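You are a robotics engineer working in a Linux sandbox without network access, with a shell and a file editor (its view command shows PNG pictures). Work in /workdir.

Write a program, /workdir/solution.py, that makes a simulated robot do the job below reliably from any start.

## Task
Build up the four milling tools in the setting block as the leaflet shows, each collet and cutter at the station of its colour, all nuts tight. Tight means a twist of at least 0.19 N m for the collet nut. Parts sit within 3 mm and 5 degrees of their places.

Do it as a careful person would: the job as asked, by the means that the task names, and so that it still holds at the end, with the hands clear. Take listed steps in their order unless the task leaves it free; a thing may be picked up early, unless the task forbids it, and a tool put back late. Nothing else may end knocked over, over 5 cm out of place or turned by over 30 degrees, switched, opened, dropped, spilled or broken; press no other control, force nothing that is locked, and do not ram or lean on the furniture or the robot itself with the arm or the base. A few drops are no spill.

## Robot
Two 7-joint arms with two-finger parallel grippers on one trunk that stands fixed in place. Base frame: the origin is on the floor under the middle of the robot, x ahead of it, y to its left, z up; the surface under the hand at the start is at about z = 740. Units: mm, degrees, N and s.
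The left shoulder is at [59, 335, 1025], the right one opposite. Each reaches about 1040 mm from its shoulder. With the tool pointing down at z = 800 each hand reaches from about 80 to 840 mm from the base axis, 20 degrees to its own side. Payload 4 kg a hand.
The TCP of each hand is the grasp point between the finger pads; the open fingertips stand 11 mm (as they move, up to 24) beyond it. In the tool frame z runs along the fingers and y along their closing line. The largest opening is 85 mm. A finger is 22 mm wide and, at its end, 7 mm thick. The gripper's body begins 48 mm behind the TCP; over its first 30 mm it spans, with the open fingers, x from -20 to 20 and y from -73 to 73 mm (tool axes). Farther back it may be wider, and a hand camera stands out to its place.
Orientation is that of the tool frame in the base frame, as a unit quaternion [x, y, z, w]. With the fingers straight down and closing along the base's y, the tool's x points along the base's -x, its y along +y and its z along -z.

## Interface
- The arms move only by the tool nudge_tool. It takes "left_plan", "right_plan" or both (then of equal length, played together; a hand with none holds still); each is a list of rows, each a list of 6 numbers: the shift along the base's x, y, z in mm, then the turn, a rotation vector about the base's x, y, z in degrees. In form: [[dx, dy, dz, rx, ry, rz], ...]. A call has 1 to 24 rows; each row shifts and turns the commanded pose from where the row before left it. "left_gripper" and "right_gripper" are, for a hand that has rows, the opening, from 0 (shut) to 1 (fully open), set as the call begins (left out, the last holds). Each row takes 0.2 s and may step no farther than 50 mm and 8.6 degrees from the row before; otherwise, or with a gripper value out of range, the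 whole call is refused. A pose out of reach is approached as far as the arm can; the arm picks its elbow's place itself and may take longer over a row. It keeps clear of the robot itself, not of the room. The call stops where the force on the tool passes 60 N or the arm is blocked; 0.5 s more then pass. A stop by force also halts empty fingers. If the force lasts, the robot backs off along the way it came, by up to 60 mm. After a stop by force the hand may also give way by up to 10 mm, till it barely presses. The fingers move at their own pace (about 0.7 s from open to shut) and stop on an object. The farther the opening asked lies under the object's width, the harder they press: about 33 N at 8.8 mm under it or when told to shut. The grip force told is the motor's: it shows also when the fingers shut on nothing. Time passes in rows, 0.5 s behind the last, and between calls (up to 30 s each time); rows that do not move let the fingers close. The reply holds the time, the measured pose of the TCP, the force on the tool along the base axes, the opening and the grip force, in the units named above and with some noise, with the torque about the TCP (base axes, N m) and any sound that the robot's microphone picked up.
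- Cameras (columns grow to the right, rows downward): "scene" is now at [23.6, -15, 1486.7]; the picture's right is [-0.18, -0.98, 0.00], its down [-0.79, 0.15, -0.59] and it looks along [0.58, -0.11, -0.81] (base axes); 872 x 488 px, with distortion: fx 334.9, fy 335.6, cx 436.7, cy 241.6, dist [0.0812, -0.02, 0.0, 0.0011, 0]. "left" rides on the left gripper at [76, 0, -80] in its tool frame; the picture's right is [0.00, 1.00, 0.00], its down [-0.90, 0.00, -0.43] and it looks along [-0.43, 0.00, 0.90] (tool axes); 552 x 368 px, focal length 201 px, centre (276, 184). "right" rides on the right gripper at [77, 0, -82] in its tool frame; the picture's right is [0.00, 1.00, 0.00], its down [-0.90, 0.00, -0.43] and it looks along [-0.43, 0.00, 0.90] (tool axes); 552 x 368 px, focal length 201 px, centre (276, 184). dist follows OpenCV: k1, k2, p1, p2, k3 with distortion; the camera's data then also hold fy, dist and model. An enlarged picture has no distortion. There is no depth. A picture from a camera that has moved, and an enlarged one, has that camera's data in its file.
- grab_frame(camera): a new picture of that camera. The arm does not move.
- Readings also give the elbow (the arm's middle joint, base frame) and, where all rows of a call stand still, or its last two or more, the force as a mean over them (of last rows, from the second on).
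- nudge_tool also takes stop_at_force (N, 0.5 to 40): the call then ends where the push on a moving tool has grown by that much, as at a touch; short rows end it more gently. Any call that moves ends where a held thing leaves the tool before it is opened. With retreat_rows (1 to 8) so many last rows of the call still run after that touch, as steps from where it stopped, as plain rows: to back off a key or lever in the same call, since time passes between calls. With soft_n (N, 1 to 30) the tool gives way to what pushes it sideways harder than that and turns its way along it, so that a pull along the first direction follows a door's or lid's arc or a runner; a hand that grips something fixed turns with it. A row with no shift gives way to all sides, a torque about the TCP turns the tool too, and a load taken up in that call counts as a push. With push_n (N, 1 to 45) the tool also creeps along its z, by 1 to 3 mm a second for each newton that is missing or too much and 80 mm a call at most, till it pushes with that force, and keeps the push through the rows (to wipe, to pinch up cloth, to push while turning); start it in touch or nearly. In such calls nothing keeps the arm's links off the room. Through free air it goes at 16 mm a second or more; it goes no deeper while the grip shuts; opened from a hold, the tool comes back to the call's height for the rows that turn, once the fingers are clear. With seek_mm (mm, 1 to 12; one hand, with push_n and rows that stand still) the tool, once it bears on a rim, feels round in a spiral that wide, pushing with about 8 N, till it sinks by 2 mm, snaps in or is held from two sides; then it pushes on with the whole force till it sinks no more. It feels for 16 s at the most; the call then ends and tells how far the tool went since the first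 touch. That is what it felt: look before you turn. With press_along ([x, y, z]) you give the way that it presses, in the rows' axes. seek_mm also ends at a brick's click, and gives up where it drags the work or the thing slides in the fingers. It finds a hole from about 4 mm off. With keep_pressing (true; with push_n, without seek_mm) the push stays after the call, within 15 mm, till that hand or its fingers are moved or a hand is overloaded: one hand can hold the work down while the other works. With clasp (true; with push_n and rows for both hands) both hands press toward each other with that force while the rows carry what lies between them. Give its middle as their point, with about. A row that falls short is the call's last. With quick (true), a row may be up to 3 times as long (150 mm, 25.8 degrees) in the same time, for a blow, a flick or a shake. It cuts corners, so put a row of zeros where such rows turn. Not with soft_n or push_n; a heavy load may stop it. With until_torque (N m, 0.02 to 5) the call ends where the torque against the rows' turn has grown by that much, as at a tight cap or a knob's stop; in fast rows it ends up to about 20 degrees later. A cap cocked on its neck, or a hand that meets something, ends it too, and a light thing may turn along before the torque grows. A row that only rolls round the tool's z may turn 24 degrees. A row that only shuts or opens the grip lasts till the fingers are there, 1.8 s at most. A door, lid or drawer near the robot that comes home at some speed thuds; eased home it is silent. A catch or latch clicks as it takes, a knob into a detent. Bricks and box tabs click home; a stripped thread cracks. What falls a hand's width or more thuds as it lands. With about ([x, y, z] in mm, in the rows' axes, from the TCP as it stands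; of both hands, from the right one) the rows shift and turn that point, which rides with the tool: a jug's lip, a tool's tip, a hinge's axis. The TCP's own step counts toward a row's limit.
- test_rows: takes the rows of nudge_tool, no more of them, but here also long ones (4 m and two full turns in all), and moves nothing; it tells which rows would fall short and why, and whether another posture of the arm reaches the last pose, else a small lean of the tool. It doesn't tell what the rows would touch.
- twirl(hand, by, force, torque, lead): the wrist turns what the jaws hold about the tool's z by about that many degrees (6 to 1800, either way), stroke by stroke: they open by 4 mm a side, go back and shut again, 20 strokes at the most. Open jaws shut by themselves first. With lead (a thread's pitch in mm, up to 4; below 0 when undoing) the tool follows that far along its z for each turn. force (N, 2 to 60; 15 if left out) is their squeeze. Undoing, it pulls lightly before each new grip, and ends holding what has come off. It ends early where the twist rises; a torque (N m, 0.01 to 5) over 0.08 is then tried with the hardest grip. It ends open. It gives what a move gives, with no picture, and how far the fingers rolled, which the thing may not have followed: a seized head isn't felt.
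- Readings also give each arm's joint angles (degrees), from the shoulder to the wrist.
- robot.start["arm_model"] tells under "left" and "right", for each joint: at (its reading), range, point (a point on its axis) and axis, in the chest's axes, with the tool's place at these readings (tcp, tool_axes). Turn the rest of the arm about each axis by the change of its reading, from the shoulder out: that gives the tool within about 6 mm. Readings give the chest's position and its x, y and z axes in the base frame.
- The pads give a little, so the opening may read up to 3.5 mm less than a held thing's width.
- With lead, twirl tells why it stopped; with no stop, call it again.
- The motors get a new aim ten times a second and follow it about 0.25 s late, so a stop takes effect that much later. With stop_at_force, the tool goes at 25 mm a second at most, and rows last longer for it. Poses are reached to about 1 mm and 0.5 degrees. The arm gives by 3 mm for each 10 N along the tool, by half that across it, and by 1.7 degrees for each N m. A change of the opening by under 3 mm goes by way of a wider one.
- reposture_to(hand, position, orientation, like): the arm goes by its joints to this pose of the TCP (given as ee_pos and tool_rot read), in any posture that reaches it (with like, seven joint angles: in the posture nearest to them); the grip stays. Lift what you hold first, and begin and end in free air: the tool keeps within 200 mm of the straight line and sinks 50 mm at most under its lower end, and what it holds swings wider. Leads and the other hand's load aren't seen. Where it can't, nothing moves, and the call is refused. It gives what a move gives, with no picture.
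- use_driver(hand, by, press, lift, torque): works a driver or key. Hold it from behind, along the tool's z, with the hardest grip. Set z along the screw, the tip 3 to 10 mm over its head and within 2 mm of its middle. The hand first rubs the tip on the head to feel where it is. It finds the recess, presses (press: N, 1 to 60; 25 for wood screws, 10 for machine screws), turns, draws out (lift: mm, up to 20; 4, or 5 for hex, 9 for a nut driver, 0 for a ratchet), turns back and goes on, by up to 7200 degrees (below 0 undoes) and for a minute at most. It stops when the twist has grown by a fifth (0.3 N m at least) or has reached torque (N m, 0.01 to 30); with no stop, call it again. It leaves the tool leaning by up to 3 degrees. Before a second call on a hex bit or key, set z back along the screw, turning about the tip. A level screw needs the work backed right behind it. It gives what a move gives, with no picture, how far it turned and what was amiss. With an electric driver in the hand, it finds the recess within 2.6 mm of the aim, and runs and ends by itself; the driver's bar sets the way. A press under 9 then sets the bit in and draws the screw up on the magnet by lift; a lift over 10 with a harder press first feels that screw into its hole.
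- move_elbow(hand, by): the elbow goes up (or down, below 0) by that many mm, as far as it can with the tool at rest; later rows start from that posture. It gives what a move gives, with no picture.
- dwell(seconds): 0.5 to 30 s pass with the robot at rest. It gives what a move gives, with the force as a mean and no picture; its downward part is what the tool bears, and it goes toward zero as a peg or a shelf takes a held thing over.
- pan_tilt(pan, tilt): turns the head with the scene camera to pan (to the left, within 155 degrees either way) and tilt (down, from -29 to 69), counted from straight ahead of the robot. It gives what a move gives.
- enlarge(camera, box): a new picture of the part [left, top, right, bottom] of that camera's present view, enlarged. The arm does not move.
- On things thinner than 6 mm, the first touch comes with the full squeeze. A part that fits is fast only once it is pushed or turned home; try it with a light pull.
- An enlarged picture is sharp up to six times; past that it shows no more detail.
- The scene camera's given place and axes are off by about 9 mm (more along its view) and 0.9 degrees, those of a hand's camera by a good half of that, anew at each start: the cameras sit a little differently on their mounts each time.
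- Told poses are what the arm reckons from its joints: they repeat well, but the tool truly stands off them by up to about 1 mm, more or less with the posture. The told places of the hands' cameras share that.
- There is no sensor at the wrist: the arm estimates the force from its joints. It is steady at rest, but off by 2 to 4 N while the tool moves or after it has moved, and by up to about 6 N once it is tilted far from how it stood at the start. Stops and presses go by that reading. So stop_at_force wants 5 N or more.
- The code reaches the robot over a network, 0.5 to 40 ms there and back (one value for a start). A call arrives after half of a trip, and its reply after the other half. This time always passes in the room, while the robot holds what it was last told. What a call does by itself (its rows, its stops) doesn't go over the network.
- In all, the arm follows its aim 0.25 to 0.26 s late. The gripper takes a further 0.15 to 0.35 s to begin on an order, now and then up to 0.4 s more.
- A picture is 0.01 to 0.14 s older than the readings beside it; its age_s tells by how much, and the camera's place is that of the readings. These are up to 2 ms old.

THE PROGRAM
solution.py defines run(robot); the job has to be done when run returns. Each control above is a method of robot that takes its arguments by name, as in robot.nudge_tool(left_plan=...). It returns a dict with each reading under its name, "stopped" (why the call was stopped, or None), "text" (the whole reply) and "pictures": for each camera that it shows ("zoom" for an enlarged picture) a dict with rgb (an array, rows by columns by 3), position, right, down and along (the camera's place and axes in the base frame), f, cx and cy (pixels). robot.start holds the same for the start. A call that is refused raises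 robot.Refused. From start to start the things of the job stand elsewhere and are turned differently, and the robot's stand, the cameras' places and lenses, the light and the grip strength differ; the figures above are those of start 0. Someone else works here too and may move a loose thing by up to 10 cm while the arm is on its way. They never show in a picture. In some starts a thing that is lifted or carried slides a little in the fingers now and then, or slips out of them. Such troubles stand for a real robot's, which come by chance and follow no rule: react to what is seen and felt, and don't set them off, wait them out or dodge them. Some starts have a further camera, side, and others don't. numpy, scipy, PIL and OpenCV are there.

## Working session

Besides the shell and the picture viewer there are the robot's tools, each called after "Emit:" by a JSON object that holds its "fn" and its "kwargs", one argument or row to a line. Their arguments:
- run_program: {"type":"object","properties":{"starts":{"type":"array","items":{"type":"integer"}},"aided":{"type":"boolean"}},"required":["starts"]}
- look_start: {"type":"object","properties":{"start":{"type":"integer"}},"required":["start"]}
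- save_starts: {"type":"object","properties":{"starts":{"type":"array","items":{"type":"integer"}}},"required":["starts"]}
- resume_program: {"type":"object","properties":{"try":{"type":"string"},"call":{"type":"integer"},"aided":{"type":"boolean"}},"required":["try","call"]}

Start 0 reads:
t: 0.0
left_ee_pos: [506.1, 197.9, 1021.8]
left_tool_rot: [0.0, 1.0, 0.0, 0.0]
left_ft_force: [0.0, 0.0, 0.0]
left_wrist_torque: [0.0, 0.0, 0.0]
left_grip_width: 85.2
left_gripper_force: 0.1
left_joint angles: [-14.1, 30.8, -50.6, 81.3, 23.8, 79.0, 143.0]
left_elbow: [263.0, 389.1, 1389.1]
right_ee_pos: [506.5, -197.1, 1025.3]
right_tool_rot: [0.0, 1.0, 0.0, 0.0]
right_ft_force: [0.0, 0.0, 0.0]
right_wrist_torque: [0.0, 0.0, 0.0]
right_grip_width: 85.2
right_gripper_force: 0.0
right_joint angles: [-14.7, 31.2, -52.3, 80.7, 24.6, 79.9, 142.2]
right_elbow: [264.9, -391.9, 1386.8]
chest position: [0.0, -0.2, 1024.6]
chest axes: [[1.0, 0.0, 0.0], [0.0, 1.0, 0.0], [0.0, 0.0, 1.0]]
head pan, tilt: [-10.7, 53.7]
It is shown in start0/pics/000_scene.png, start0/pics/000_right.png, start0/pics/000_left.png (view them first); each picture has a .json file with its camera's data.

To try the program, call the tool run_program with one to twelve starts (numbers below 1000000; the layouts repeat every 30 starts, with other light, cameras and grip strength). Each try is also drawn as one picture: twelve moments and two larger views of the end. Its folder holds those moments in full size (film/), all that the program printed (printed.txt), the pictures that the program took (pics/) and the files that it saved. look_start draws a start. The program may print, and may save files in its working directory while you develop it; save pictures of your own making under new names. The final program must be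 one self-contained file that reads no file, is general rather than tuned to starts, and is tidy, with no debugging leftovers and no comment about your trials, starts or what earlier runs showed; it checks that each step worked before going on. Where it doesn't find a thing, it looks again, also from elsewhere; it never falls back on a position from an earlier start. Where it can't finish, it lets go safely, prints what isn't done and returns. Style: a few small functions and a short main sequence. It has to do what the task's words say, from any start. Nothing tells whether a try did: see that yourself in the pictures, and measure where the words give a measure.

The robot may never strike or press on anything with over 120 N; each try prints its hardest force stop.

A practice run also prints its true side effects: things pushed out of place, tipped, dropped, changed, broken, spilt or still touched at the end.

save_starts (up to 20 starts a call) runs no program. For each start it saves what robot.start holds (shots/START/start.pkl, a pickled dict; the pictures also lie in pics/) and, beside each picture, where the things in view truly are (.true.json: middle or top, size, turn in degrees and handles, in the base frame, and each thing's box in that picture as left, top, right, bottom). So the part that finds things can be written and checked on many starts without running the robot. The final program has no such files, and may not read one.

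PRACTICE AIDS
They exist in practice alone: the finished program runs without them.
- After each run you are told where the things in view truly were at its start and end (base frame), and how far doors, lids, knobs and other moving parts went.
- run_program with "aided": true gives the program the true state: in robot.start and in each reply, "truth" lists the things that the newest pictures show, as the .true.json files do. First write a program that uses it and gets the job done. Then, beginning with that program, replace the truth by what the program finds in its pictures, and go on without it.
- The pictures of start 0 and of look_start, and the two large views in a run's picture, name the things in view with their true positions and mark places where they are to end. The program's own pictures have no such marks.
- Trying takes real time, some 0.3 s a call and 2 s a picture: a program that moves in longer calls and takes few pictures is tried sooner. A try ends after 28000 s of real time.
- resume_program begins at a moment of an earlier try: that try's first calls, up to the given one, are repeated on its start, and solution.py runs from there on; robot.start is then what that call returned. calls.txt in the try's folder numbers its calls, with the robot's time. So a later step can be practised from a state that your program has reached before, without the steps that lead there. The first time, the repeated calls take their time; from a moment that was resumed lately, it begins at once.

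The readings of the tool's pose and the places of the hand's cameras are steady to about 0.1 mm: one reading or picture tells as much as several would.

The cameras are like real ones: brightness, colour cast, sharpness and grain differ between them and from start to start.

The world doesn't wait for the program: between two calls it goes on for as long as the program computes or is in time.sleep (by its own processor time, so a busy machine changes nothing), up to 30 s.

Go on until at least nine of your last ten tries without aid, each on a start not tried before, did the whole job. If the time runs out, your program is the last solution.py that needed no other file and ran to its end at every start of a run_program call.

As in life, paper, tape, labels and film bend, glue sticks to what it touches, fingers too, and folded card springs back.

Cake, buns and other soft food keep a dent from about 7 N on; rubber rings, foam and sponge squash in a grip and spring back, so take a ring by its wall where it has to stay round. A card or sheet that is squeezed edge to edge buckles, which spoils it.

```bash
cd /workdir; ls -laR . | head -50; cat start0/pics/*.json; nproc; free -g
```

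```text
.:
total 16
drwxr-xr-x  4 agent agent 4096 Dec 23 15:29 .
drwxr-xr-x 22 root  root  4096 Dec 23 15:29 ..
drwxr-xr-x  2 agent agent 4096 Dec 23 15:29 pics
drwxr-xr-x  3 agent agent 4096 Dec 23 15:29 start0

./pics:
total 8
drwxr-xr-x 2 agent agent 4096 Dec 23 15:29 .
drwxr-xr-x 4 agent agent 4096 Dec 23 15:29 ..

./start0:
total 12
drwxr-xr-x 3 agent agent 4096 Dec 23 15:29 .
drwxr-xr-x 4 agent agent 4096 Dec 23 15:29 ..
drwxr-xr-x 2 agent agent 4096 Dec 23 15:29 pics

./start0/pics:
total 1264
drwxr-xr-x 2 agent agent   4096 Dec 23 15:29 .
drwxr-xr-x 3 agent agent   4096 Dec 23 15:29 ..
-rw-r--r-- 1 agent agent    193 Jan  1  1970 000_left.json
-rw-r--r-- 1 agent agent 308996 Jan  1  1970 000_left.png
-rw-r--r-- 1 agent agent    192 Jan  1  1970 000_right.json
-rw-r--r-- 1 agent agent 275794 Jan  1  1970 000_right.png
-rw-r--r-- 1 agent agent    268 Jan  1  1970 000_scene.json
-rw-r--r-- 1 agent agent 680068 Jan  1  1970 000_scene.png
{"position": [430.2, 198.1, 1101.6], "right": [-0.0002, 1.0, 0.0001], "down": [0.9031, 0.0001, 0.4297], "along": [0.4297, 0.0002, -0.9031], "f": 201.3, "cx": 276.0, "cy": 184.0, "age_s": 0.083}{"position": [429.7, -197.2, 1107.1], "right": [0.0009, 1.0, 0.0008], "down": [0.903, -0.0011, 0.4298], "along": [0.4298, 0.0004, -0.903], "f": 201.3, "cx": 276.0, "cy": 184.0, "age_s": 0.088}{"position": [23.6, -15.0, 1486.7], "right": [-0.1849, -0.9828, 0.0], "down": [-0.7922, 0.149, -0.5918], "along": [0.5816, -0.1094, -0.8061], "f": 334.9, "cx": 436.7, "cy": 241.6, "fy": 335.6, "dist": [0.0812, -0.02, 0.0, 0.0011, 0], "model": "radial", "age_s": 0.079}2
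               total        used        free      shared  buff/cache   available
Mem:               3           0           3           0           0           3
Swap:              0           0           0
```

View /workdir/start0/pics/000_scene.png

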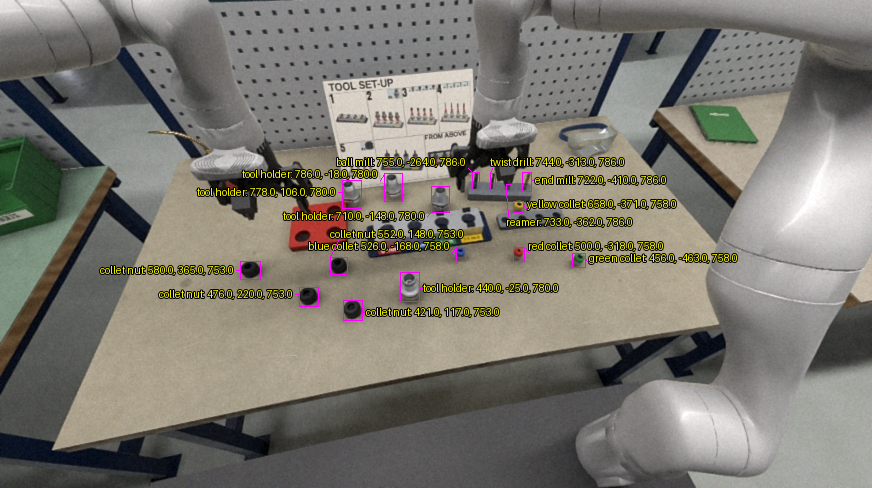

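View /workdir/start0/pics/000_right.png

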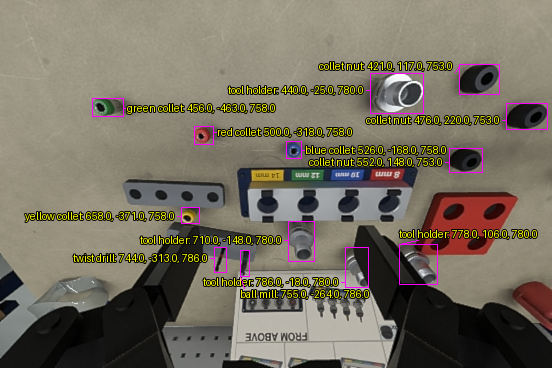

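View /workdir/start0/pics/000_left.png

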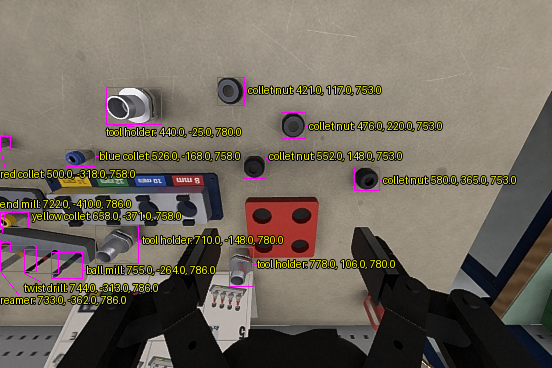

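Emit:
{"fn": "save_starts", "kwargs": {
  "starts": [0,1,2,3,4,5,6,7,8,9,10,11,12,13,14,15,16,17,18,19]
}}

```text
shots/0: start.pkl, pics/000_scene.true.json, pics/000_right.true.json, pics/000_left.true.json
shots/1: start.pkl, pics/000_scene.true.json, pics/000_right.true.json, pics/000_left.true.json
shots/2: start.pkl, pics/000_scene.true.json, pics/000_right.true.json, pics/000_left.true.json, pics/000_side.true.json
shots/3: start.pkl, pics/000_scene.true.json, pics/000_right.true.json, pics/000_left.true.json, pics/000_side.true.json
shots/4: start.pkl, pics/000_scene.true.json, pics/000_right.true.json, pics/000_left.true.json
shots/5: start.pkl, pics/000_scene.true.json, pics/000_right.true.json, pics/000_left.true.json
shots/6: start.pkl, pics/000_scene.true.json, pics/000_right.true.json, pics/000_left.true.json
shots/7: start.pkl, pics/000_scene.true.json, pics/000_right.true.json, pics/000_left.true.json
shots/8: start.pkl, pics/000_scene.true.json, pics/000_right.true.json, pics/000_left.true.json, pics/000_side.true.json
shots/9: start.pkl, pics/000_scene.true.json, pics/000_right.true.json, pics/000_left.true.json, pics/000_side.true.json
shots/10: start.pkl, pics/000_scene.true.json, pics/000_right.true.json, pics/000_left.true.json, pics/000_side.true.json
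shots/11: start.pkl, pics/000_scene.true.json, pics/000_right.true.json, pics/000_left.true.json, pics/000_side.true.json
shots/12: start.pkl, pics/000_scene.true.json, pics/000_right.true.json, pics/000_left.true.json, pics/000_side.true.json
shots/13: start.pkl, pics/000_scene.true.json, pics/000_right.true.json, pics/000_left.true.json
shots/14: start.pkl, pics/000_scene.true.json, pics/000_right.true.json, pics/000_left.true.json
shots/15: start.pkl, pics/000_scene.true.json, pics/000_right.true.json, pics/000_left.true.json
shots/16: start.pkl, pics/000_scene.true.json, pics/000_right.true.json, pics/000_left.true.json, pics/000_side.true.json
shots/17: start.pkl, pics/000_scene.true.json, pics/000_right.true.json, pics/000_left.true.json
shots/18: start.pkl, pics/000_scene.true.json, pics/000_right.true.json, pics/000_left.true.json, pics/000_side.true.json
shots/19: start.pkl, pics/000_scene.true.json, pics/000_right.true.json, pics/000_left.true.json, pics/000_side.true.json
```

```bash
cd /workdir; cat > solution.py <<'EOF'
def run(robot):
    s = robot.start
    print({k: v for k, v in s.items() if k != 'pictures'})
    r = robot.enlarge(camera='scene', box=[315, 60, 485, 190])
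    print(r['text'])
    r = robot.enlarge(camera='scene', box=[320, 70, 405, 135])
    r = robot.enlarge(camera='scene', box=[395, 65, 480, 130])
    r = robot.enlarge(camera='scene', box=[320, 125, 405, 190])
    r = robot.enlarge(camera='scene', box=[395, 120, 480, 185])
    r = robot.enlarge(camera='scene', box=[360, 175, 500, 275])
    r = robot.enlarge(camera='scene', box=[450, 160, 600, 275])
    r = robot.enlarge(camera='right', box=[230, 150, 430, 280])
    r = robot.enlarge(camera='right', box=[350, 50, 450, 130])
    r = robot.enlarge(camera='left', box=[205, 65, 315, 145])
    print({k:(v.keys(), v['rgb'].shape) for k,v in r['pictures'].items()})
EOF
```

```text
(no output)
```

Emit:
{"fn": "run_program", "kwargs": {
  "starts": [0],
  "aided": true
}}

```text
start 0: the program ran to its end; ended at 0 s after 10 calls; force stops 0; side effects: none; picture: runs/002_start0/film.png
truly, at the start (base frame, mm): tool holder middle [440.0, -25.0, 780.0], turned -12.0 degrees; red collet middle [500.0, -318.0, 758.0], turned 28.0 degrees; twist drill middle [744.0, -313.0, 786.0], turned -103.0 degrees; tool holder middle [786.0, -18.0, 780.0], turned 33.0 degrees; blue collet middle [526.0, -168.0, 758.0], turned 2.0 degrees; end mill middle [722.0, -410.0, 786.0], turned -103.0 degrees; tool holder middle [710.0, -148.0, 780.0], turned 56.0 degrees; green collet middle [456.0, -463.0, 758.0], turned -40.0 degrees; ball mill middle [755.0, -264.0, 786.0], turned -103.0 degrees; tool holder middle [778.0, 106.0, 780.0], turned -108.0 degrees; yellow collet middle [658.0, -371.0, 758.0], turned 157.0 degrees; reamer middle [733.0, -362.0, 786.0], turned -103.0 degrees; collet nut middle [580.0, 365.0, 753.0], turned 0.0 degrees; collet nut middle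 [552.0, 148.0, 753.0], turned 175.0 degrees; collet nut middle [476.0, 220.0, 753.0], turned -127.0 degrees; collet nut middle [421.0, 117.0, 753.0], turned -80.0 degrees
truly, at the end (base frame, mm): tool holder middle [440.0, -25.0, 780.0], turned -12.0 degrees; red collet middle [500.0, -318.0, 758.0], turned 28.0 degrees; twist drill middle [744.0, -313.0, 786.0], turned -103.0 degrees; tool holder middle [786.0, -18.0, 780.0], turned 33.0 degrees; blue collet middle [526.0, -168.0, 758.0], turned 2.0 degrees; end mill middle [722.0, -410.0, 786.0], turned -103.0 degrees; tool holder middle [710.0, -148.0, 780.0], turned 56.0 degrees; green collet middle [456.0, -463.0, 758.0], turned -40.0 degrees; ball mill middle [755.0, -264.0, 786.0], turned -103.0 degrees; tool holder middle [778.0, 106.0, 780.0], turned -108.0 degrees; yellow collet middle [658.0, -371.0, 758.0], turned 157.0 degrees; reamer middle [733.0, -362.0, 786.0], turned -103.0 degrees; collet nut middle [580.0, 365.0, 753.0], turned 0.0 degrees; collet nut middle [552.0, 148.0, 753.0], turned 175.0 degrees; collet nut middle [476.0, 220.0, 753.0], turned -127.0 degrees; collet nut middle [421.0, 117.0, 753.0], turned -80.0 degrees
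op_z': [740.0, 821.0]}, {'name': 'yellow collet', 'centre': [658.0, -371.0, 758.0], 'size': [24.0, 24.0, 37.0], 'yaw': 157.0, 'tilt': 0, 'foot_top_z': [740.0, 777.0]}, {'name': 'reamer', 'centre': [733.0, -362.0, 786.0], 'size': [14.0, 14.0, 84.0], 'yaw': -103.0, 'tilt': 0, 'foot_top_z': [744.0, 828.0]}, {'name': 'collet nut', 'centre': [580.0, 365.0, 753.0], 'size': [40.0, 40.0, 26.0], 'yaw': 0.0, 'tilt': 0, 'foot_top_z': [740.0, 766.0]}, {'name': 'collet nut', 'centre': [552.0, 148.0, 753.0], 'size': [40.0, 40.0, 26.0], 'yaw': 175.0, 'tilt': 0, 'foot_top_z': [740.0, 766.0]}, {'name': 'collet nut', 'centre': [476.0, 220.0, 753.0], 'size': [40.0, 40.0, 26.0], 'yaw': -127.0, 'tilt': 0, 'foot_top_z': [740.0, 766.0]}, {'name': 'collet nut', 'centre': [421.0, 117.0, 753.0], 'size': [40.0, 40.0, 26.0], 'yaw': -80.0, 'tilt': 0, 'foot_top_z': [740.0, 766.0]}], 'arm_model': {'left': {'at': [-14.1, 30.82, -50.62, 81.26, 23.78, 78.99, 142.96], 'range': [[-175.0, 175.0], [-126.0, 126.0], [-175.0, 175.0], [2.0, 145.0], [-175.0, 175.0], [-117.0, 117.0], [-175.0, 175.0]], 'point': [[60.0, 330.0, -128.4], [58.7, 335.2, 0.0], [161.7, 367.7, 180.7], [263.1, 389.0, 363.9], [423.4, 260.9, 326.6], [506.3, 198.2, 306.4], [506.2, 198.0, 139.0]], 'axis': [[0.0, 0.0, -1.0], [-0.2437, 0.9699, 0.0], [0.4969, 0.1248, 0.8588], [0.4892, 0.7771, -0.396], [0.784, -0.5907, -0.1907], [0.6017, 0.7987, -0.0002], [0.0001, -0.0002, -1.0]], 'slides': [False, False, False, False, False, False, False], 'tcp': [506.2, 198.0, -3.1], 'tool_axes': [[-1.0, -0.0009, -0.0001], [-0.0009, 1.0, -0.0002], [0.0001, -0.0002, -1.0]]}, 'right': {'at': [-14.7, 31.25, -52.28, 80.67, 24.62, 79.92, 142.25], 'range': [[-175.0, 175.0], [-126.0, 126.0], [-175.0, 175.0], [2.0, 145.0], [-175.0, 175.0], [-117.0, 117.0], [-175.0, 175.0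]], 'point': [[60.0, -330.0, -128.4], [58.6, -335.2, 0.0], [162.6, -369.0, 179.9], [265.0, -391.9, 362.3], [424.1, -261.4, 328.6], [506.4, -197.4, 310.1], [506.4, -197.2, 142.6]], 'axis': [[0.0, 0.0, 1.0], [0.2537, 0.9673, 0.0], [-0.5017, 0.1316, -0.8549], [-0.499, 0.7633, 0.4103], [-0.7786, -0.6028, 0.1746], [-0.6122, 0.7907, 0.0001], [-0.0003, -0.0003, 1.0]], 'slides': [False, False, False, False, False, False, False], 'tcp': [506.4, -197.1, 0.6], 'tool_axes': [[-1.0, 0.0001, -0.0003], [0.0001, 1.0, 0.0003], [0.0003, 0.0003, -1.0]]}}}
3.85 times; it has an f, cx and cy of its own
{'zoom': (dict_keys(['position', 'right', 'down', 'along', 'f', 'cx', 'cy', 'age_s', 'rgb']), (368, 552, 3))}
```

```bash
cd /workdir; ls -R runs shots/0 shots/2| head -80; cat runs/002_start0/printed.txt | head -c 6000; cat shots/0/pics/000_scene.true.json; cat runs/002_start0/calls.txt
```

```text
runs:
002_start0

runs/002_start0:
calls.txt
film
film.png
pics
printed.txt
solution.py

runs/002_start0/film:
00_0s.png
01_0s.png
02_0s.png
03_0s.png
04_0s.png
05_0s.png
06_0s.png
07_0s.png
08_0s.png
09_0s.png
10_0s.png
11_0s.png

runs/002_start0/pics:
000_left.json
000_left.png
000_right.json
000_right.png
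000_scene.json
000_scene.png
001_zoom.json
001_zoom.png
002_zoom.json
002_zoom.png
003_zoom.json
003_zoom.png
004_zoom.json
004_zoom.png
005_zoom.json
005_zoom.png
006_zoom.json
006_zoom.png
007_zoom.json
007_zoom.png
008_zoom.json
008_zoom.png
009_zoom.json
009_zoom.png
010_zoom.json
010_zoom.png

shots/0:
pics
start.pkl

shots/0/pics:
000_left.json
000_left.png
000_left.true.json
000_right.json
000_right.png
000_right.true.json
000_scene.json
000_scene.png
000_scene.true.json

shots/2:
pics
start.pkl

shots/2/pics:
000_left.json
000_left.png
000_left.true.json
000_right.json
000_right.png
000_right.true.json
000_scene.json
{'stopped': None, 'text': 't: 0.0\nleft_ee_pos: [506.1, 197.9, 1021.8]\nleft_tool_rot: [0.0, 1.0, 0.0, 0.0]\nleft_ft_force: [0.0, 0.0, 0.0]\nleft_wrist_torque: [0.0, 0.0, 0.0]\nleft_grip_width: 85.2\nleft_gripper_force: 0.1\nleft_joint angles: [-14.1, 30.8, -50.6, 81.3, 23.8, 79.0, 143.0]\nleft_elbow: [263.0, 389.1, 1389.1]\nright_ee_pos: [506.5, -197.1, 1025.3]\nright_tool_rot: [0.0, 1.0, 0.0, 0.0]\nright_ft_force: [0.0, 0.0, 0.0]\nright_wrist_torque: [0.0, 0.0, 0.0]\nright_grip_width: 85.2\nright_gripper_force: 0.0\nright_joint angles: [-14.7, 31.2, -52.3, 80.7, 24.6, 79.9, 142.2]\nright_elbow: [264.9, -391.9, 1386.8]\nchest position: [0.0, -0.2, 1024.6]\nchest axes: [[1.0, 0.0, 0.0], [0.0, 1.0, 0.0], [0.0, 0.0, 1.0]]\nhead pan, tilt: [-10.7, 53.7]', 't': 0.0, 'left_ee_pos': [506.1, 197.9, 1021.8], 'left_tool_rot': [0.0, 1.0, 0.0, 0.0], 'left_ft_force': [0.0, 0.0, 0.0], 'left_wrist_torque': [0.0, 0.0, 0.0], 'left_grip_width': 85.2, 'left_gripper_force': 0.1, 'left_joint angles': [-14.1, 30.8, -50.6, 81.3, 23.8, 79.0, 143.0], 'left_elbow': [263.0, 389.1, 1389.1], 'right_ee_pos': [506.5, -197.1, 1025.3], 'right_tool_rot': [0.0, 1.0, 0.0, 0.0], 'right_ft_force':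 [0.0, 0.0, 0.0], 'right_wrist_torque': [0.0, 0.0, 0.0], 'right_grip_width': 85.2, 'right_gripper_force': 0.0, 'right_joint angles': [-14.7, 31.2, -52.3, 80.7, 24.6, 79.9, 142.2], 'right_elbow': [264.9, -391.9, 1386.8], 'chest position': [0.0, -0.2, 1024.6], 'chest axes': [[1.0, 0.0, 0.0], [0.0, 1.0, 0.0], [0.0, 0.0, 1.0]], 'head pan, tilt': [-10.7, 53.7], 'truth': [{'name': 'tool holder', 'centre': [440.0, -25.0, 780.0], 'size': [52.0, 44.0, 81.0], 'yaw': -12.0, 'tilt': 0, 'foot_top_z': [740.0, 821.0]}, {'name': 'red collet', 'centre': [500.0, -318.0, 758.0], 'size': [24.0, 24.0, 37.0], 'yaw': 28.0, 'tilt': 0, 'foot_top_z': [740.0, 777.0]}, {'name': 'twist drill', 'centre': [744.0, -313.0, 786.0], 'size': [8.0, 8.0, 84.0], 'yaw': -103.0, 'tilt': 0, 'foot_top_z': [744.0, 828.0]}, {'name': 'tool holder', 'centre': [786.0, -18.0, 780.0], 'size': [52.0, 44.0, 81.0], 'yaw': 33.0, 'tilt': 0, 'foot_top_z': [740.0, 821.0]}, {'name': 'blue collet', 'centre': [526.0, -168.0, 758.0], 'size': [24.0, 24.0, 37.0], 'yaw': 2.0, 'tilt': 0, 'foot_top_z': [740.0, 777.0]}, {'name': 'end mill', 'centre': [722.0, -410.0, 786.0], 'size': [10.0, 10.0, 84.0], 'yaw': -103.0, 'tilt': 0, 'foot_top_z': [744.0, 828.0]}, {'name': 'tool holder', 'centre': [710.0, -148.0, 780.0], 'size': [52.0, 44.0, 81.0], 'yaw': 56.0, 'tilt': 0, 'foot_top_z': [740.0, 821.0]}, {'name': 'green collet', 'centre': [456.0, -463.0, 758.0], 'size': [24.0, 24.0, 37.0], 'yaw': -40.0, 'tilt': 0, 'foot_top_z': [740.0, 777.0]}, {'name': 'ball mill', 'centre': [755.0, -264.0, 786.0], 'size': [12.0, 12.0, 84.0], 'yaw': -103.0, 'tilt': 0, 'foot_top_z': [744.0, 828.0]}, {'name': 'tool holder', 'centre': [778.0, 106.0, 780.0], 'size': [52.0, 44.0, 81.0], 'yaw': -108.0, 'tilt': 0, 'foot_top_z': [740.0, 821.0]}, {'name': 'yellow collet',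 'centre': [658.0, -371.0, 758.0], 'size': [24.0, 24.0, 37.0], 'yaw': 157.0, 'tilt': 0, 'foot_top_z': [740.0, 777.0]}, {'name': 'reamer', 'centre': [733.0, -362.0, 786.0], 'size': [14.0, 14.0, 84.0], 'yaw': -103.0, 'tilt': 0, 'foot_top_z': [744.0, 828.0]}, {'name': 'collet nut', 'centre': [580.0, 365.0, 753.0], 'size': [40.0, 40.0, 26.0], 'yaw': 0.0, 'tilt': 0, 'foot_top_z': [740.0, 766.0]}, {'name': 'collet nut', 'centre': [552.0, 148.0, 753.0], 'size': [40.0, 40.0, 26.0], 'yaw': 175.0, 'tilt': 0, 'foot_top_z': [740.0, 766.0]}, {'name': 'collet nut', 'centre': [476.0, 220.0, 753.0], 'size': [40.0, 40.0, 26.0], 'yaw': -127.0, 'tilt': 0, 'foot_top_z': [740.0, 766.0]}, {'name': 'collet nut', 'centre': [421.0, 117.0, 753.0], 'size': [40.0, 40.0, 26.0], 'yaw': -80.0, 'tilt': 0, 'foot_top_z': [740.0, 766.0]}], 'arm_model': {'left': {'at': [-14.1, 30.82, -50.62, 81.26, 23.78, 78.99, 142.96], 'range': [[-175.0, 175.0], [-126.0, 126.0], [-175.0, 175.0], [2.0, 145.0], [-175.0, 175.0], [-117.0, 117.0], [-175.0, 175.0]], 'point': [[60.0, 330.0, -128.4], [58.7, 335.2, 0.0], [161.7, 367.7, 180.7], [263.1, 389.0, 363.9], [423.4, 260.9, 326.6], [506.3, 198.2, 306.4], [506.2, 198.0, 139.0]], 'axis': [[0.0, 0.0, -1.0], [-0.2437, 0.9699, 0.0], [0.4969, 0.1248, 0.8588], [0.4892, 0.7771, -0.396], [0.784, -0.5907, -0.1907], [0.6017, 0.7987, -0.0002], [0.0001, -0.0002, -1.0]], 'slides': [False, False, False, False, False, False, False], 'tcp': [506.2, 198.0, -3.1], 'tool_axes': [[-1.0, -0.0009, -0.0001], [-0.0009, 1.0, -0.0002], [0.0001, -0.0002, -1.0]]}, 'right': {'at': [-14.7, 31.25, -52.28, 80.67, 24.62, 79.92, 142.25], 'range': [[-175.0, 175.0], [-126.0, 126.0], [-175.0, 175.0], [2.0, 145.0], [-175.0, 175.0], [-117.0, 117.0], [-175.0, 175.0]], 'point': [[60.0, -330.0, -128.4], [58.6, -335.2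, 0.0], [162.6, -369.0, 179.9], [265.0, -391.9, 362.3], [424.1, -261.4, 328.6], [506.4, -197.4, 310.1], [506.4, -197.2, 142.6]], 'axis': [[0.0, 0.0, 1.0], [0.2537, 0.9673, 0.0], [-0.5017, 0.1316, -0.8549], [-0.499, 0.7633, 0.4103], [-0.7786, -0.6028, 0.1746], [-0.6122, 0.7907, 0.0001], [-0.0003, -0.0003, 1.0]], 'slides': [False, False, False, False, False, False, False], 'tcp': [506.4, -197.1, 0.6], 'tool_axes': [[-1.0, 0.0001, -0.0003], [0.0001, 1.0, 0.0003], [0.0003, 0.0003, -1.0]]}}}
3.85 times; it has an f, cx and cy of its own
{'zoom': (dict_keys(['position', 'right', 'down', 'along', 'f', 'cx', 'cy', 'age_s', 'rgb']), (368, 552, 3))}
{"time_s": 0.0, "things": [{"name": "tool holder", "centre": [440.0, -25.0, 780.0], "size": [52.0, 44.0, 81.0], "yaw": -12.0, "tilt": 0, "foot_top_z": [740.0, 821.0], "box": [400, 272, 419, 301]}, {"name": "red collet", "centre": [500.0, -318.0, 758.0], "size": [24.0, 24.0, 37.0], "yaw": 28.0, "tilt": 0, "foot_top_z": [740.0, 777.0], "box": [513, 247, 524, 261]}, {"name": "twist drill", "centre": [744.0, -313.0, 786.0], "size": [8.0, 8.0, 84.0], "yaw": -103.0, "tilt": 0, "foot_top_z": [744.0, 828.0], "box": [490, 173, 495, 189]}, {"name": "tool holder", "centre": [786.0, -18.0, 780.0], "size": [52.0, 44.0, 81.0], "yaw": 33.0, "tilt": 0, "foot_top_z": [740.0, 821.0], "box": [384, 173, 402, 201]}, {"name": "blue collet", "centre": [526.0, -168.0, 758.0], "size": [24.0, 24.0, 37.0], "yaw": 2.0, "tilt": 0, "foot_top_z": [740.0, 777.0], "box": [456, 247, 465, 261]}, {"name": "end mill", "centre": [722.0, -410.0, 786.0], "size": [10.0, 10.0, 84.0], "yaw": -103.0, "tilt": 0, "foot_top_z": [744.0, 828.0], "box": [522, 172, 531, 191]}, {"name": "tool holder", "centre": [710.0, -148.0, 780.0], "size": [52.0, 44.0, 81.0], "yaw": 56.0, "tilt": 0,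 "foot_top_z": [740.0, 821.0], "box": [431, 186, 449, 212]}, {"name": "green collet", "centre": [456.0, -463.0, 758.0], "size": [24.0, 24.0, 37.0], "yaw": -40.0, "tilt": 0, "foot_top_z": [740.0, 777.0], "box": [572, 253, 585, 267]}, {"name": "ball mill", "centre": [755.0, -264.0, 786.0], "size": [12.0, 12.0, 84.0], "yaw": -103.0, "tilt": 0, "foot_top_z": [744.0, 828.0], "box": [472, 172, 479, 189]}, {"name": "tool holder", "centre": [778.0, 106.0, 780.0], "size": [52.0, 44.0, 81.0], "yaw": -108.0, "tilt": 0, "foot_top_z": [740.0, 821.0], "box": [342, 180, 361, 208]}, {"name": "yellow collet", "centre": [658.0, -371.0, 758.0], "size": [24.0, 24.0, 37.0], "yaw": 157.0, "tilt": 0, "foot_top_z": [740.0, 777.0], "box": [513, 201, 523, 212]}, {"name": "reamer", "centre": [733.0, -362.0, 786.0], "size": [14.0, 14.0, 84.0], "yaw": -103.0, "tilt": 0, "foot_top_z": [744.0, 828.0], "box": [506, 184, 511, 191]}, {"name": "collet nut", "centre": [580.0, 365.0, 753.0], "size": [40.0, 40.0, 26.0], "yaw": 0.0, "tilt": 0, "foot_top_z": [740.0, 766.0], "box": [240, 261, 260, 279]}, {"name": "collet nut", "centre": [552.0, 148.0, 753.0], "size": [40.0, 40.0, 26.0], "yaw": 175.0, "tilt": 0, "foot_top_z": [740.0, 766.0], "box": [330, 257, 347, 274]}, {"name": "collet nut", "centre": [476.0, 220.0, 753.0], "size": [40.0, 40.0, 26.0], "yaw": -127.0, "tilt": 0, "foot_top_z": [740.0, 766.0], "box": [299, 287, 318, 306]}, {"name": "collet nut", "centre": [421.0, 117.0, 753.0], "size": [40.0, 40.0, 26.0], "yaw": -80.0, "tilt": 0, "foot_top_z": [740.0, 766.0], "box": [343, 300, 362, 320]}]}1 0.0 s enlarge
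2 0.1 s enlarge
3 0.1 s enlarge
4 0.1 s enlarge
5 0.1 s enlarge
6 0.1 s enlarge
7 0.1 s enlarge
8 0.2 s enlarge
9 0.2 s enlarge
10 0.2 s enlarge
```

View /workdir/runs/002_start0/film.png

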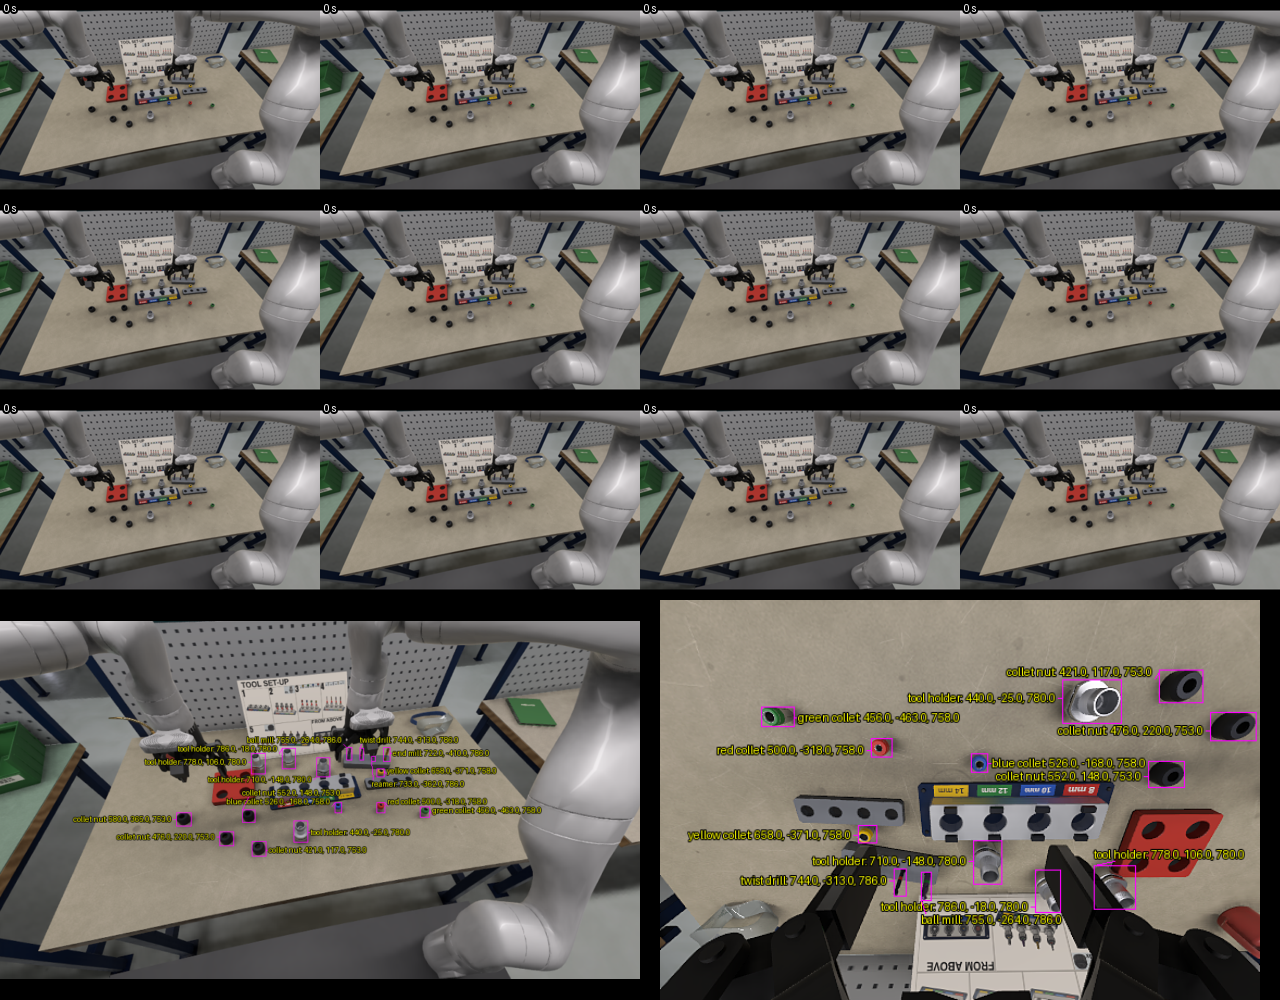

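View /workdir/runs/002_start0/pics/001_zoom.png

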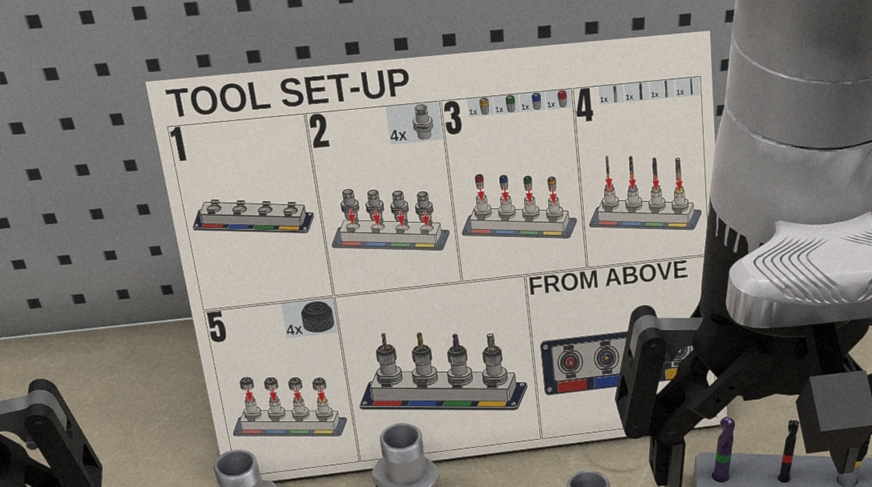

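```bash
cd /workdir; mkdir -p v; cat > mont.py <<'EOF'
import sys, cv2, numpy as np
def mont(files, out, cols=2, w=None):
    ims=[cv2.imread(f) if isinstance(f,str) else f for f in files]
    if w: ims=[cv2.resize(i,(w,int(i.shape[0]*w/i.shape[1])),interpolation=cv2.INTER_AREA if w<i.shape[1] else cv2.INTER_CUBIC) for i in ims]
    H=max(i.shape[0] for i in ims); W=max(i.shape[1] for i in ims)
    rows=(len(ims)+cols-1)//cols
    M=np.zeros((H*rows,W*cols,3),np.uint8)
    for k,i in enumerate(ims):
        M[(k//cols)*H:(k//cols)*H+i.shape[0],(k%cols)*W:(k%cols)*W+i.shape[1]]=i
    cv2.imwrite(out,M)
if __name__=='__main__':
    mont(sys.argv[4:],sys.argv[1],int(sys.argv[2]),int(sys.argv[3]) or None)
EOF
P=runs/002_start0/pics; python3 mont.py v/a.png 2 0 $P/00[2-5]_zoom.png; python3 mont.py v/b.png 2 0 $P/00[6-9]_zoom.png $P/010_zoom.png; cat $P/002_zoom.json
```

```text
{"position": [23.6, -15.0, 1486.7], "right": [-0.1849, -0.9828, 0.0], "down": [-0.7922, 0.149, -0.5918], "along": [0.5816, -0.1094, -0.8061], "f": 2582.7, "cx": 999.3, "cy": 1294.9, "age_s": 0.096}
```

View /workdir/v/a.png

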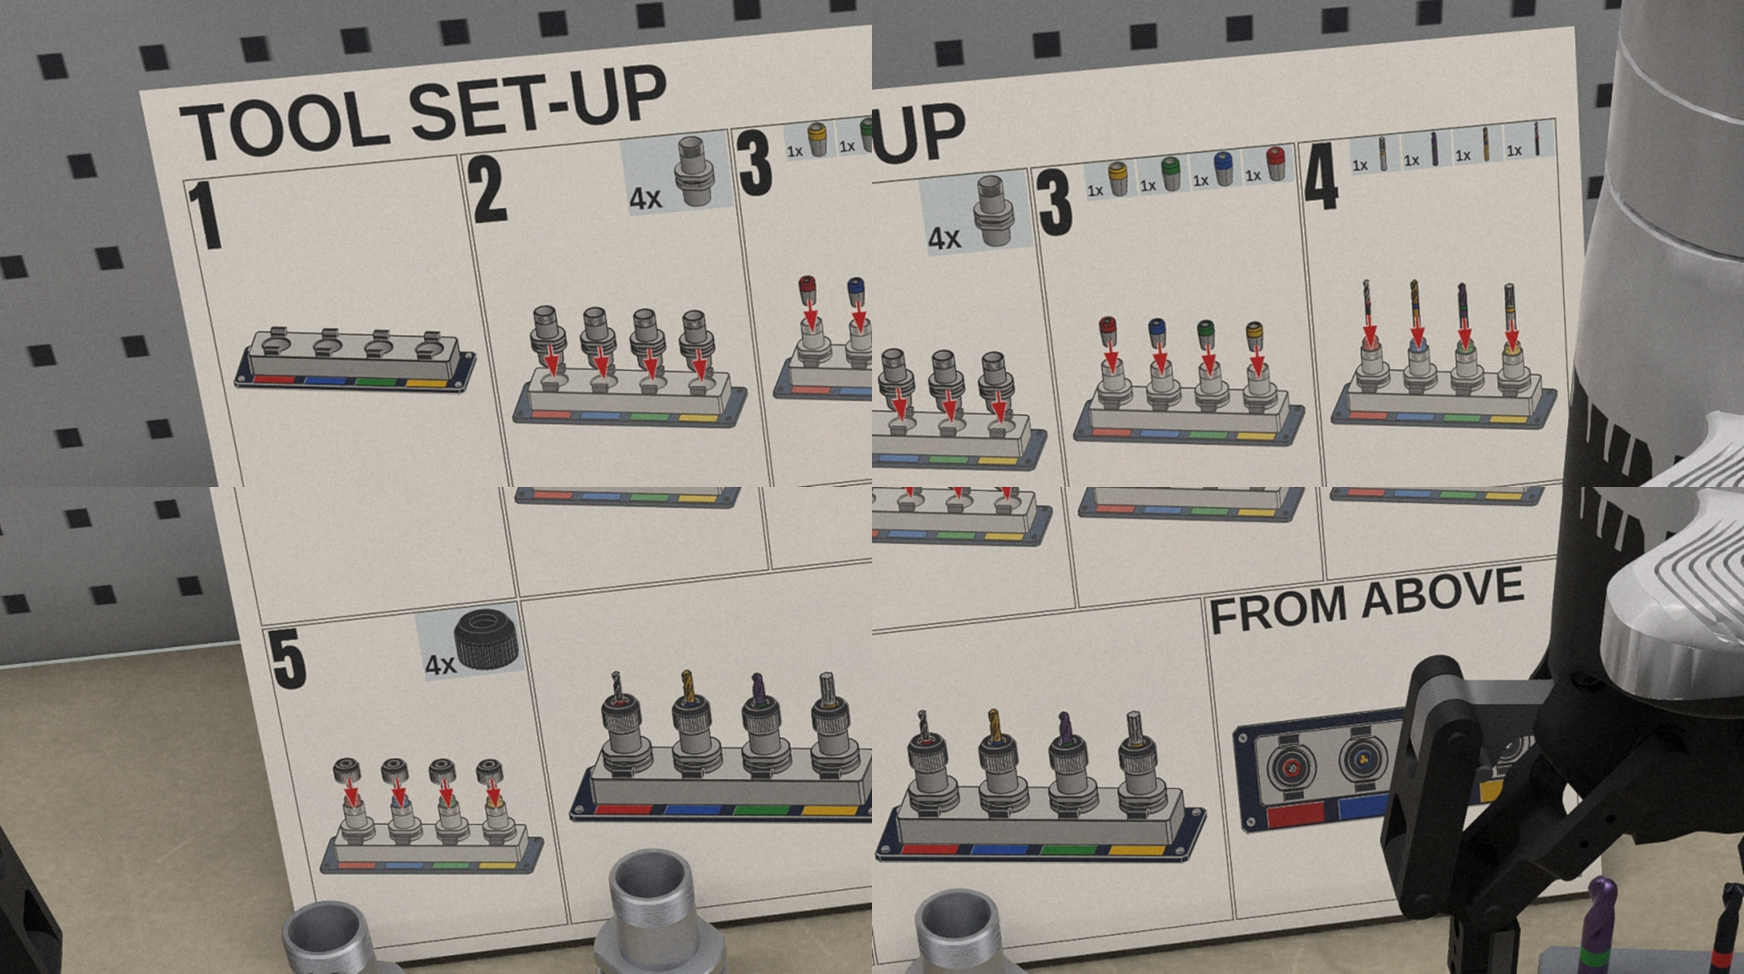

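View /workdir/v/b.png

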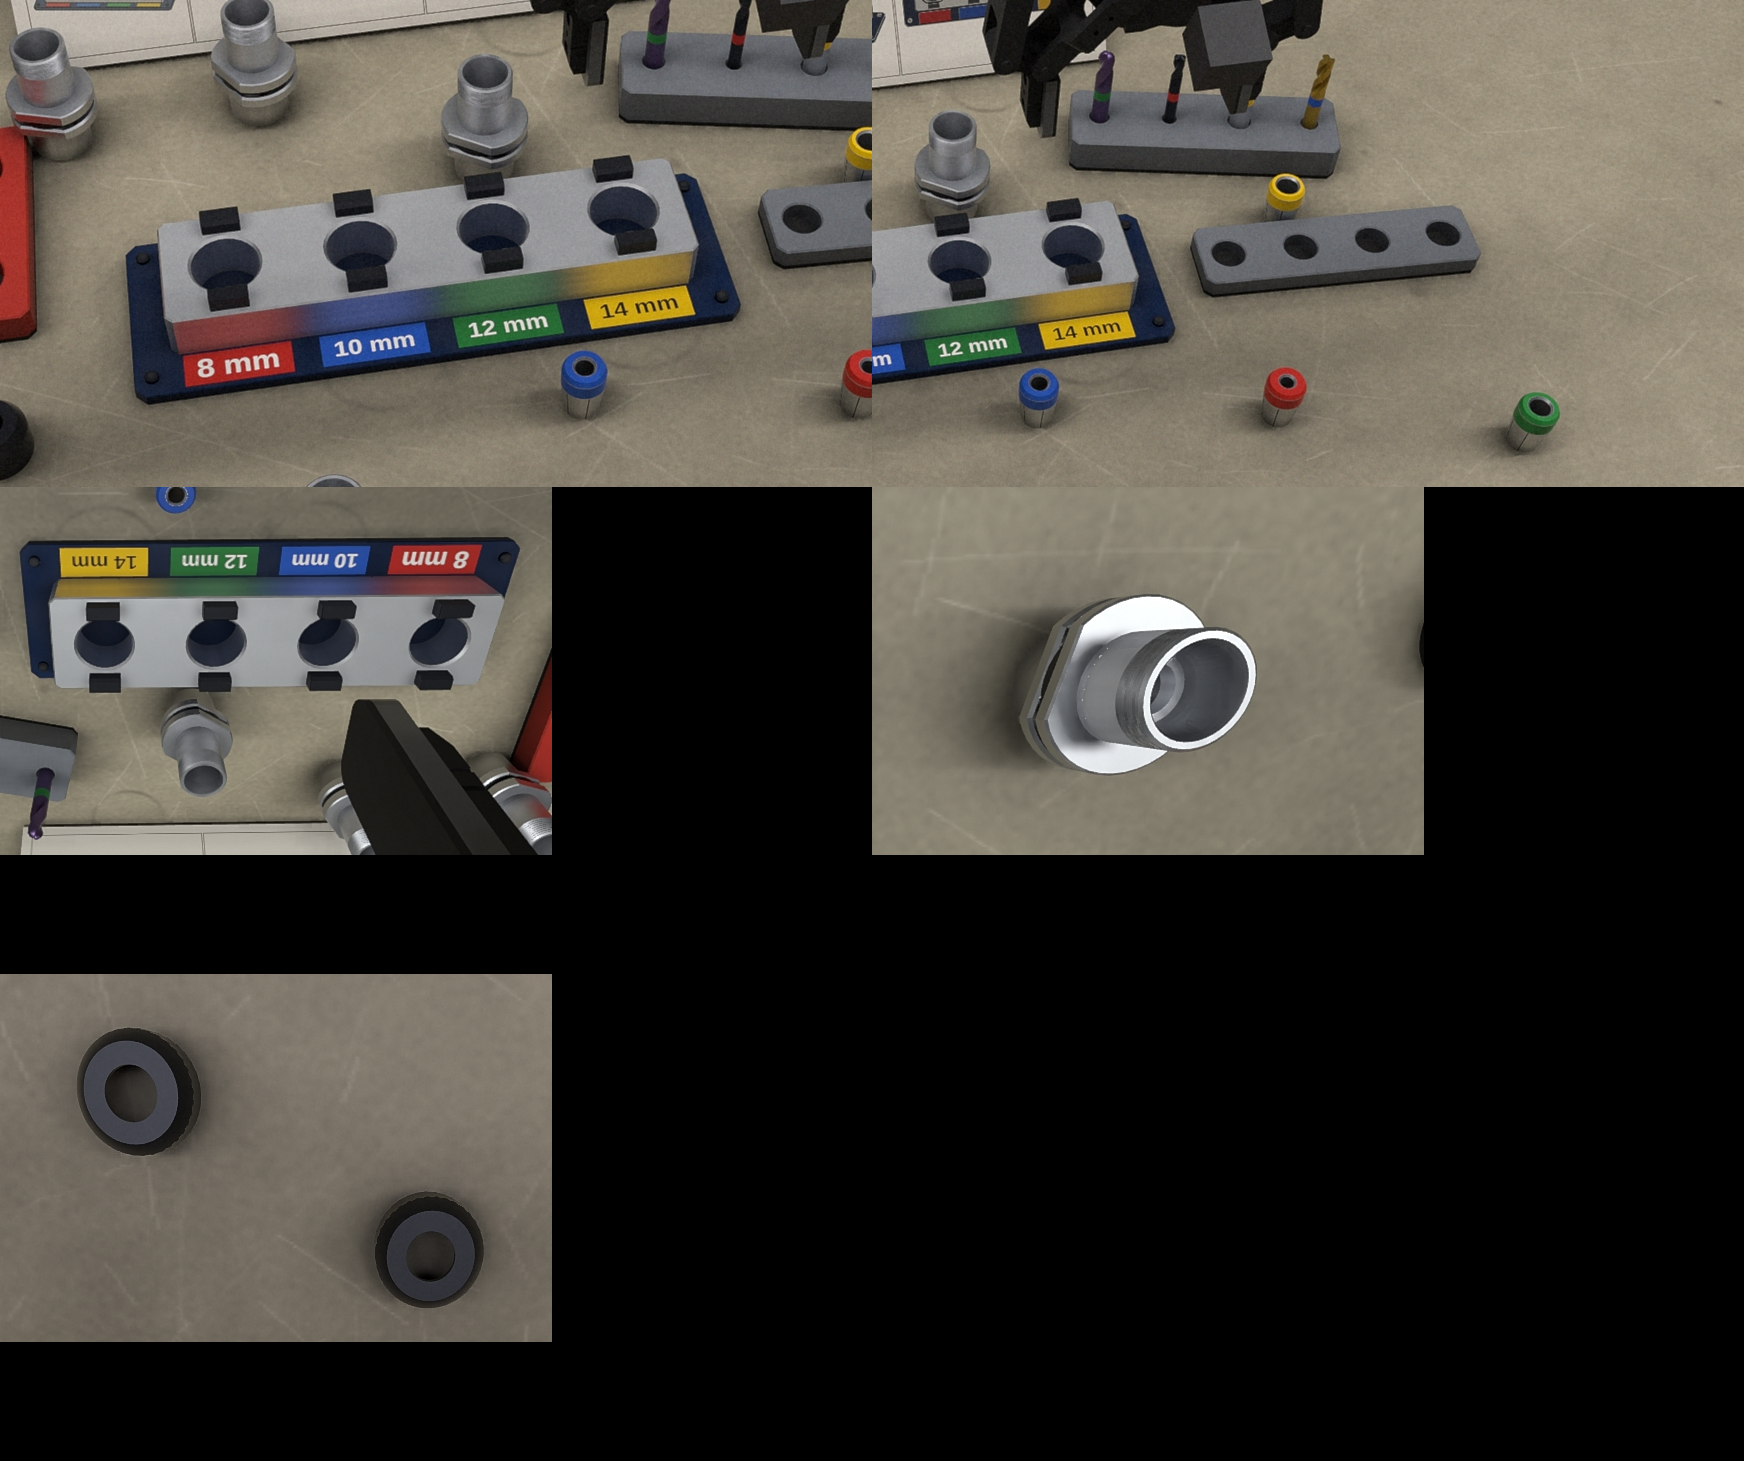

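```bash
cd /workdir; cat > t.py <<'EOF'
import pickle, cv2, json, numpy as np
from mont import mont
ims=[]
for s in range(20):
    d=pickle.load(open(f'shots/{s}/start.pkl','rb'))
    im=d['pictures']['scene']['rgb'][:,:,::-1].copy()
    cv2.putText(im,str(s),(10,30),0,1,(0,255,255),2)
    ims.append(im)
    print(s, d['left_ee_pos'], d['right_ee_pos'], d['head pan, tilt'], d['chest position'], list(d['pictures']), d['pictures']['scene']['position'], d['pictures']['scene']['f'], d['pictures']['left']['f'],d['pictures']['left']['rgb'].shape)
mont(ims[:6],'v/a.png',2); mont(ims[6:12],'v/b.png',2); mont(ims[12:20],'v/c.png',2)
EOF
python3 t.py
```

```text
0 [506.1, 197.9, 1021.8] [506.5, -197.1, 1025.3] [-10.7, 53.7] [0.0, -0.2, 1024.6] ['scene', 'right', 'left'] [  23.6  -15.  1486.7] 334.9 201.3 (368, 552, 3)
1 [428.7, 165.7, 1055.7] [434.8, -149.6, 1085.5] [-6.5, 52.8] [0.0, 0.1, 1024.6] ['scene', 'right', 'left'] [  25.5   -9.3 1488.1] 310.2 201.3 (368, 552, 3)
2 [427.9, 166.4, 1100.4] [488.8, -238.6, 1011.2] [-13.8, 52.3] [-0.0, 0.0, 1024.6] ['scene', 'right', 'left', 'side'] [  24.2  -19.6 1488.7] 298.2 201.3 (368, 552, 3)
3 [444.1, 118.5, 1089.6] [476.5, -362.5, 1018.7] [-14.3, 50.9] [0.0, 0.1, 1024.9] ['scene', 'right', 'left', 'side'] [  25.6  -20.8 1490.7] 342.0 201.3 (368, 552, 3)
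4 [448.2, 307.0, 1099.5] [374.9, -28.0, 1063.9] [-4.5, 53.2] [0.1, -0.0, 1024.7] ['scene', 'right', 'left'] [  25.3   -6.4 1487.4] 346.7 201.3 (368, 552, 3)
5 [510.6, 185.5, 1022.0] [483.6, -247.6, 1022.7] [-12.6, 52.6] [0.1, 0.2, 1024.8] ['scene', 'right', 'left'] [  24.3  -18.  1488.3] 345.7 201.3 (368, 552, 3)
6 [493.9, 225.5, 999.4] [434.7, -147.7, 1091.7] [-11.4, 53.9] [-0.1, -0.0, 1025.0] ['scene', 'right', 'left'] [  23.2  -15.9 1486.5] 299.4 201.3 (368, 552, 3)
7 [448.4, 98.6, 1090.8] [473.3, -266.6, 1023.4] [-27.6, 58.3] [-0.2, -0.0, 1024.7] ['scene', 'right', 'left'] [  10.7  -34.8 1480.5] 327.5 201.3 (368, 552, 3)
8 [433.8, 152.6, 1103.3] [514.2, -175.5, 1020.2] [-25.2, 55.5] [0.1, 0.0, 1024.8] ['scene', 'right', 'left', 'side'] [  15.3  -33.6 1484.3] 346.2 201.3 (368, 552, 3)
9 [488.1, 239.3, 1066.2] [514.5, -174.5, 998.0] [-7.5, 50.7] [0.1, -0.2, 1024.7] ['scene', 'right', 'left', 'side'] [  27.7  -11.  1491.1] 361.7 201.3 (368, 552, 3)
10 [521.9, 151.7, 993.9] [297.2, -581.6, 1098.4] [-19.3, 56.2] [-0.0, -0.1, 1024.7] ['scene', 'right', 'left', 'side'] [  17.6  -25.8 1483.3] 401.4 201.3 (368, 552, 3)
11 [461.4, 287.0, 1088.2] [427.1, -169.0, 1086.8] [-15.0, 55.9] [0.1, -0.1, 1024.6] ['scene', 'right', 'left', 'side'] [  19.6  -20.2 1483.6] 291.5 201.3 (368, 552, 3)Traceback (most recent call last):
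  File "/workdir/t.py", line 9, in <module>
    print(s, d['left_ee_pos'], d['right_ee_pos'], d['head pan, tilt'], d['chest position'], list(d['pictures']), d['pictures']['scene']['position'], d['pictures']['scene']['f'], d['pictures']['left']['f'],d['pictures']['left']['rgb'].shape)
                                                  ~^^^^^^^^^^^^^^^^^^
KeyError: 'head pan, tilt'
```

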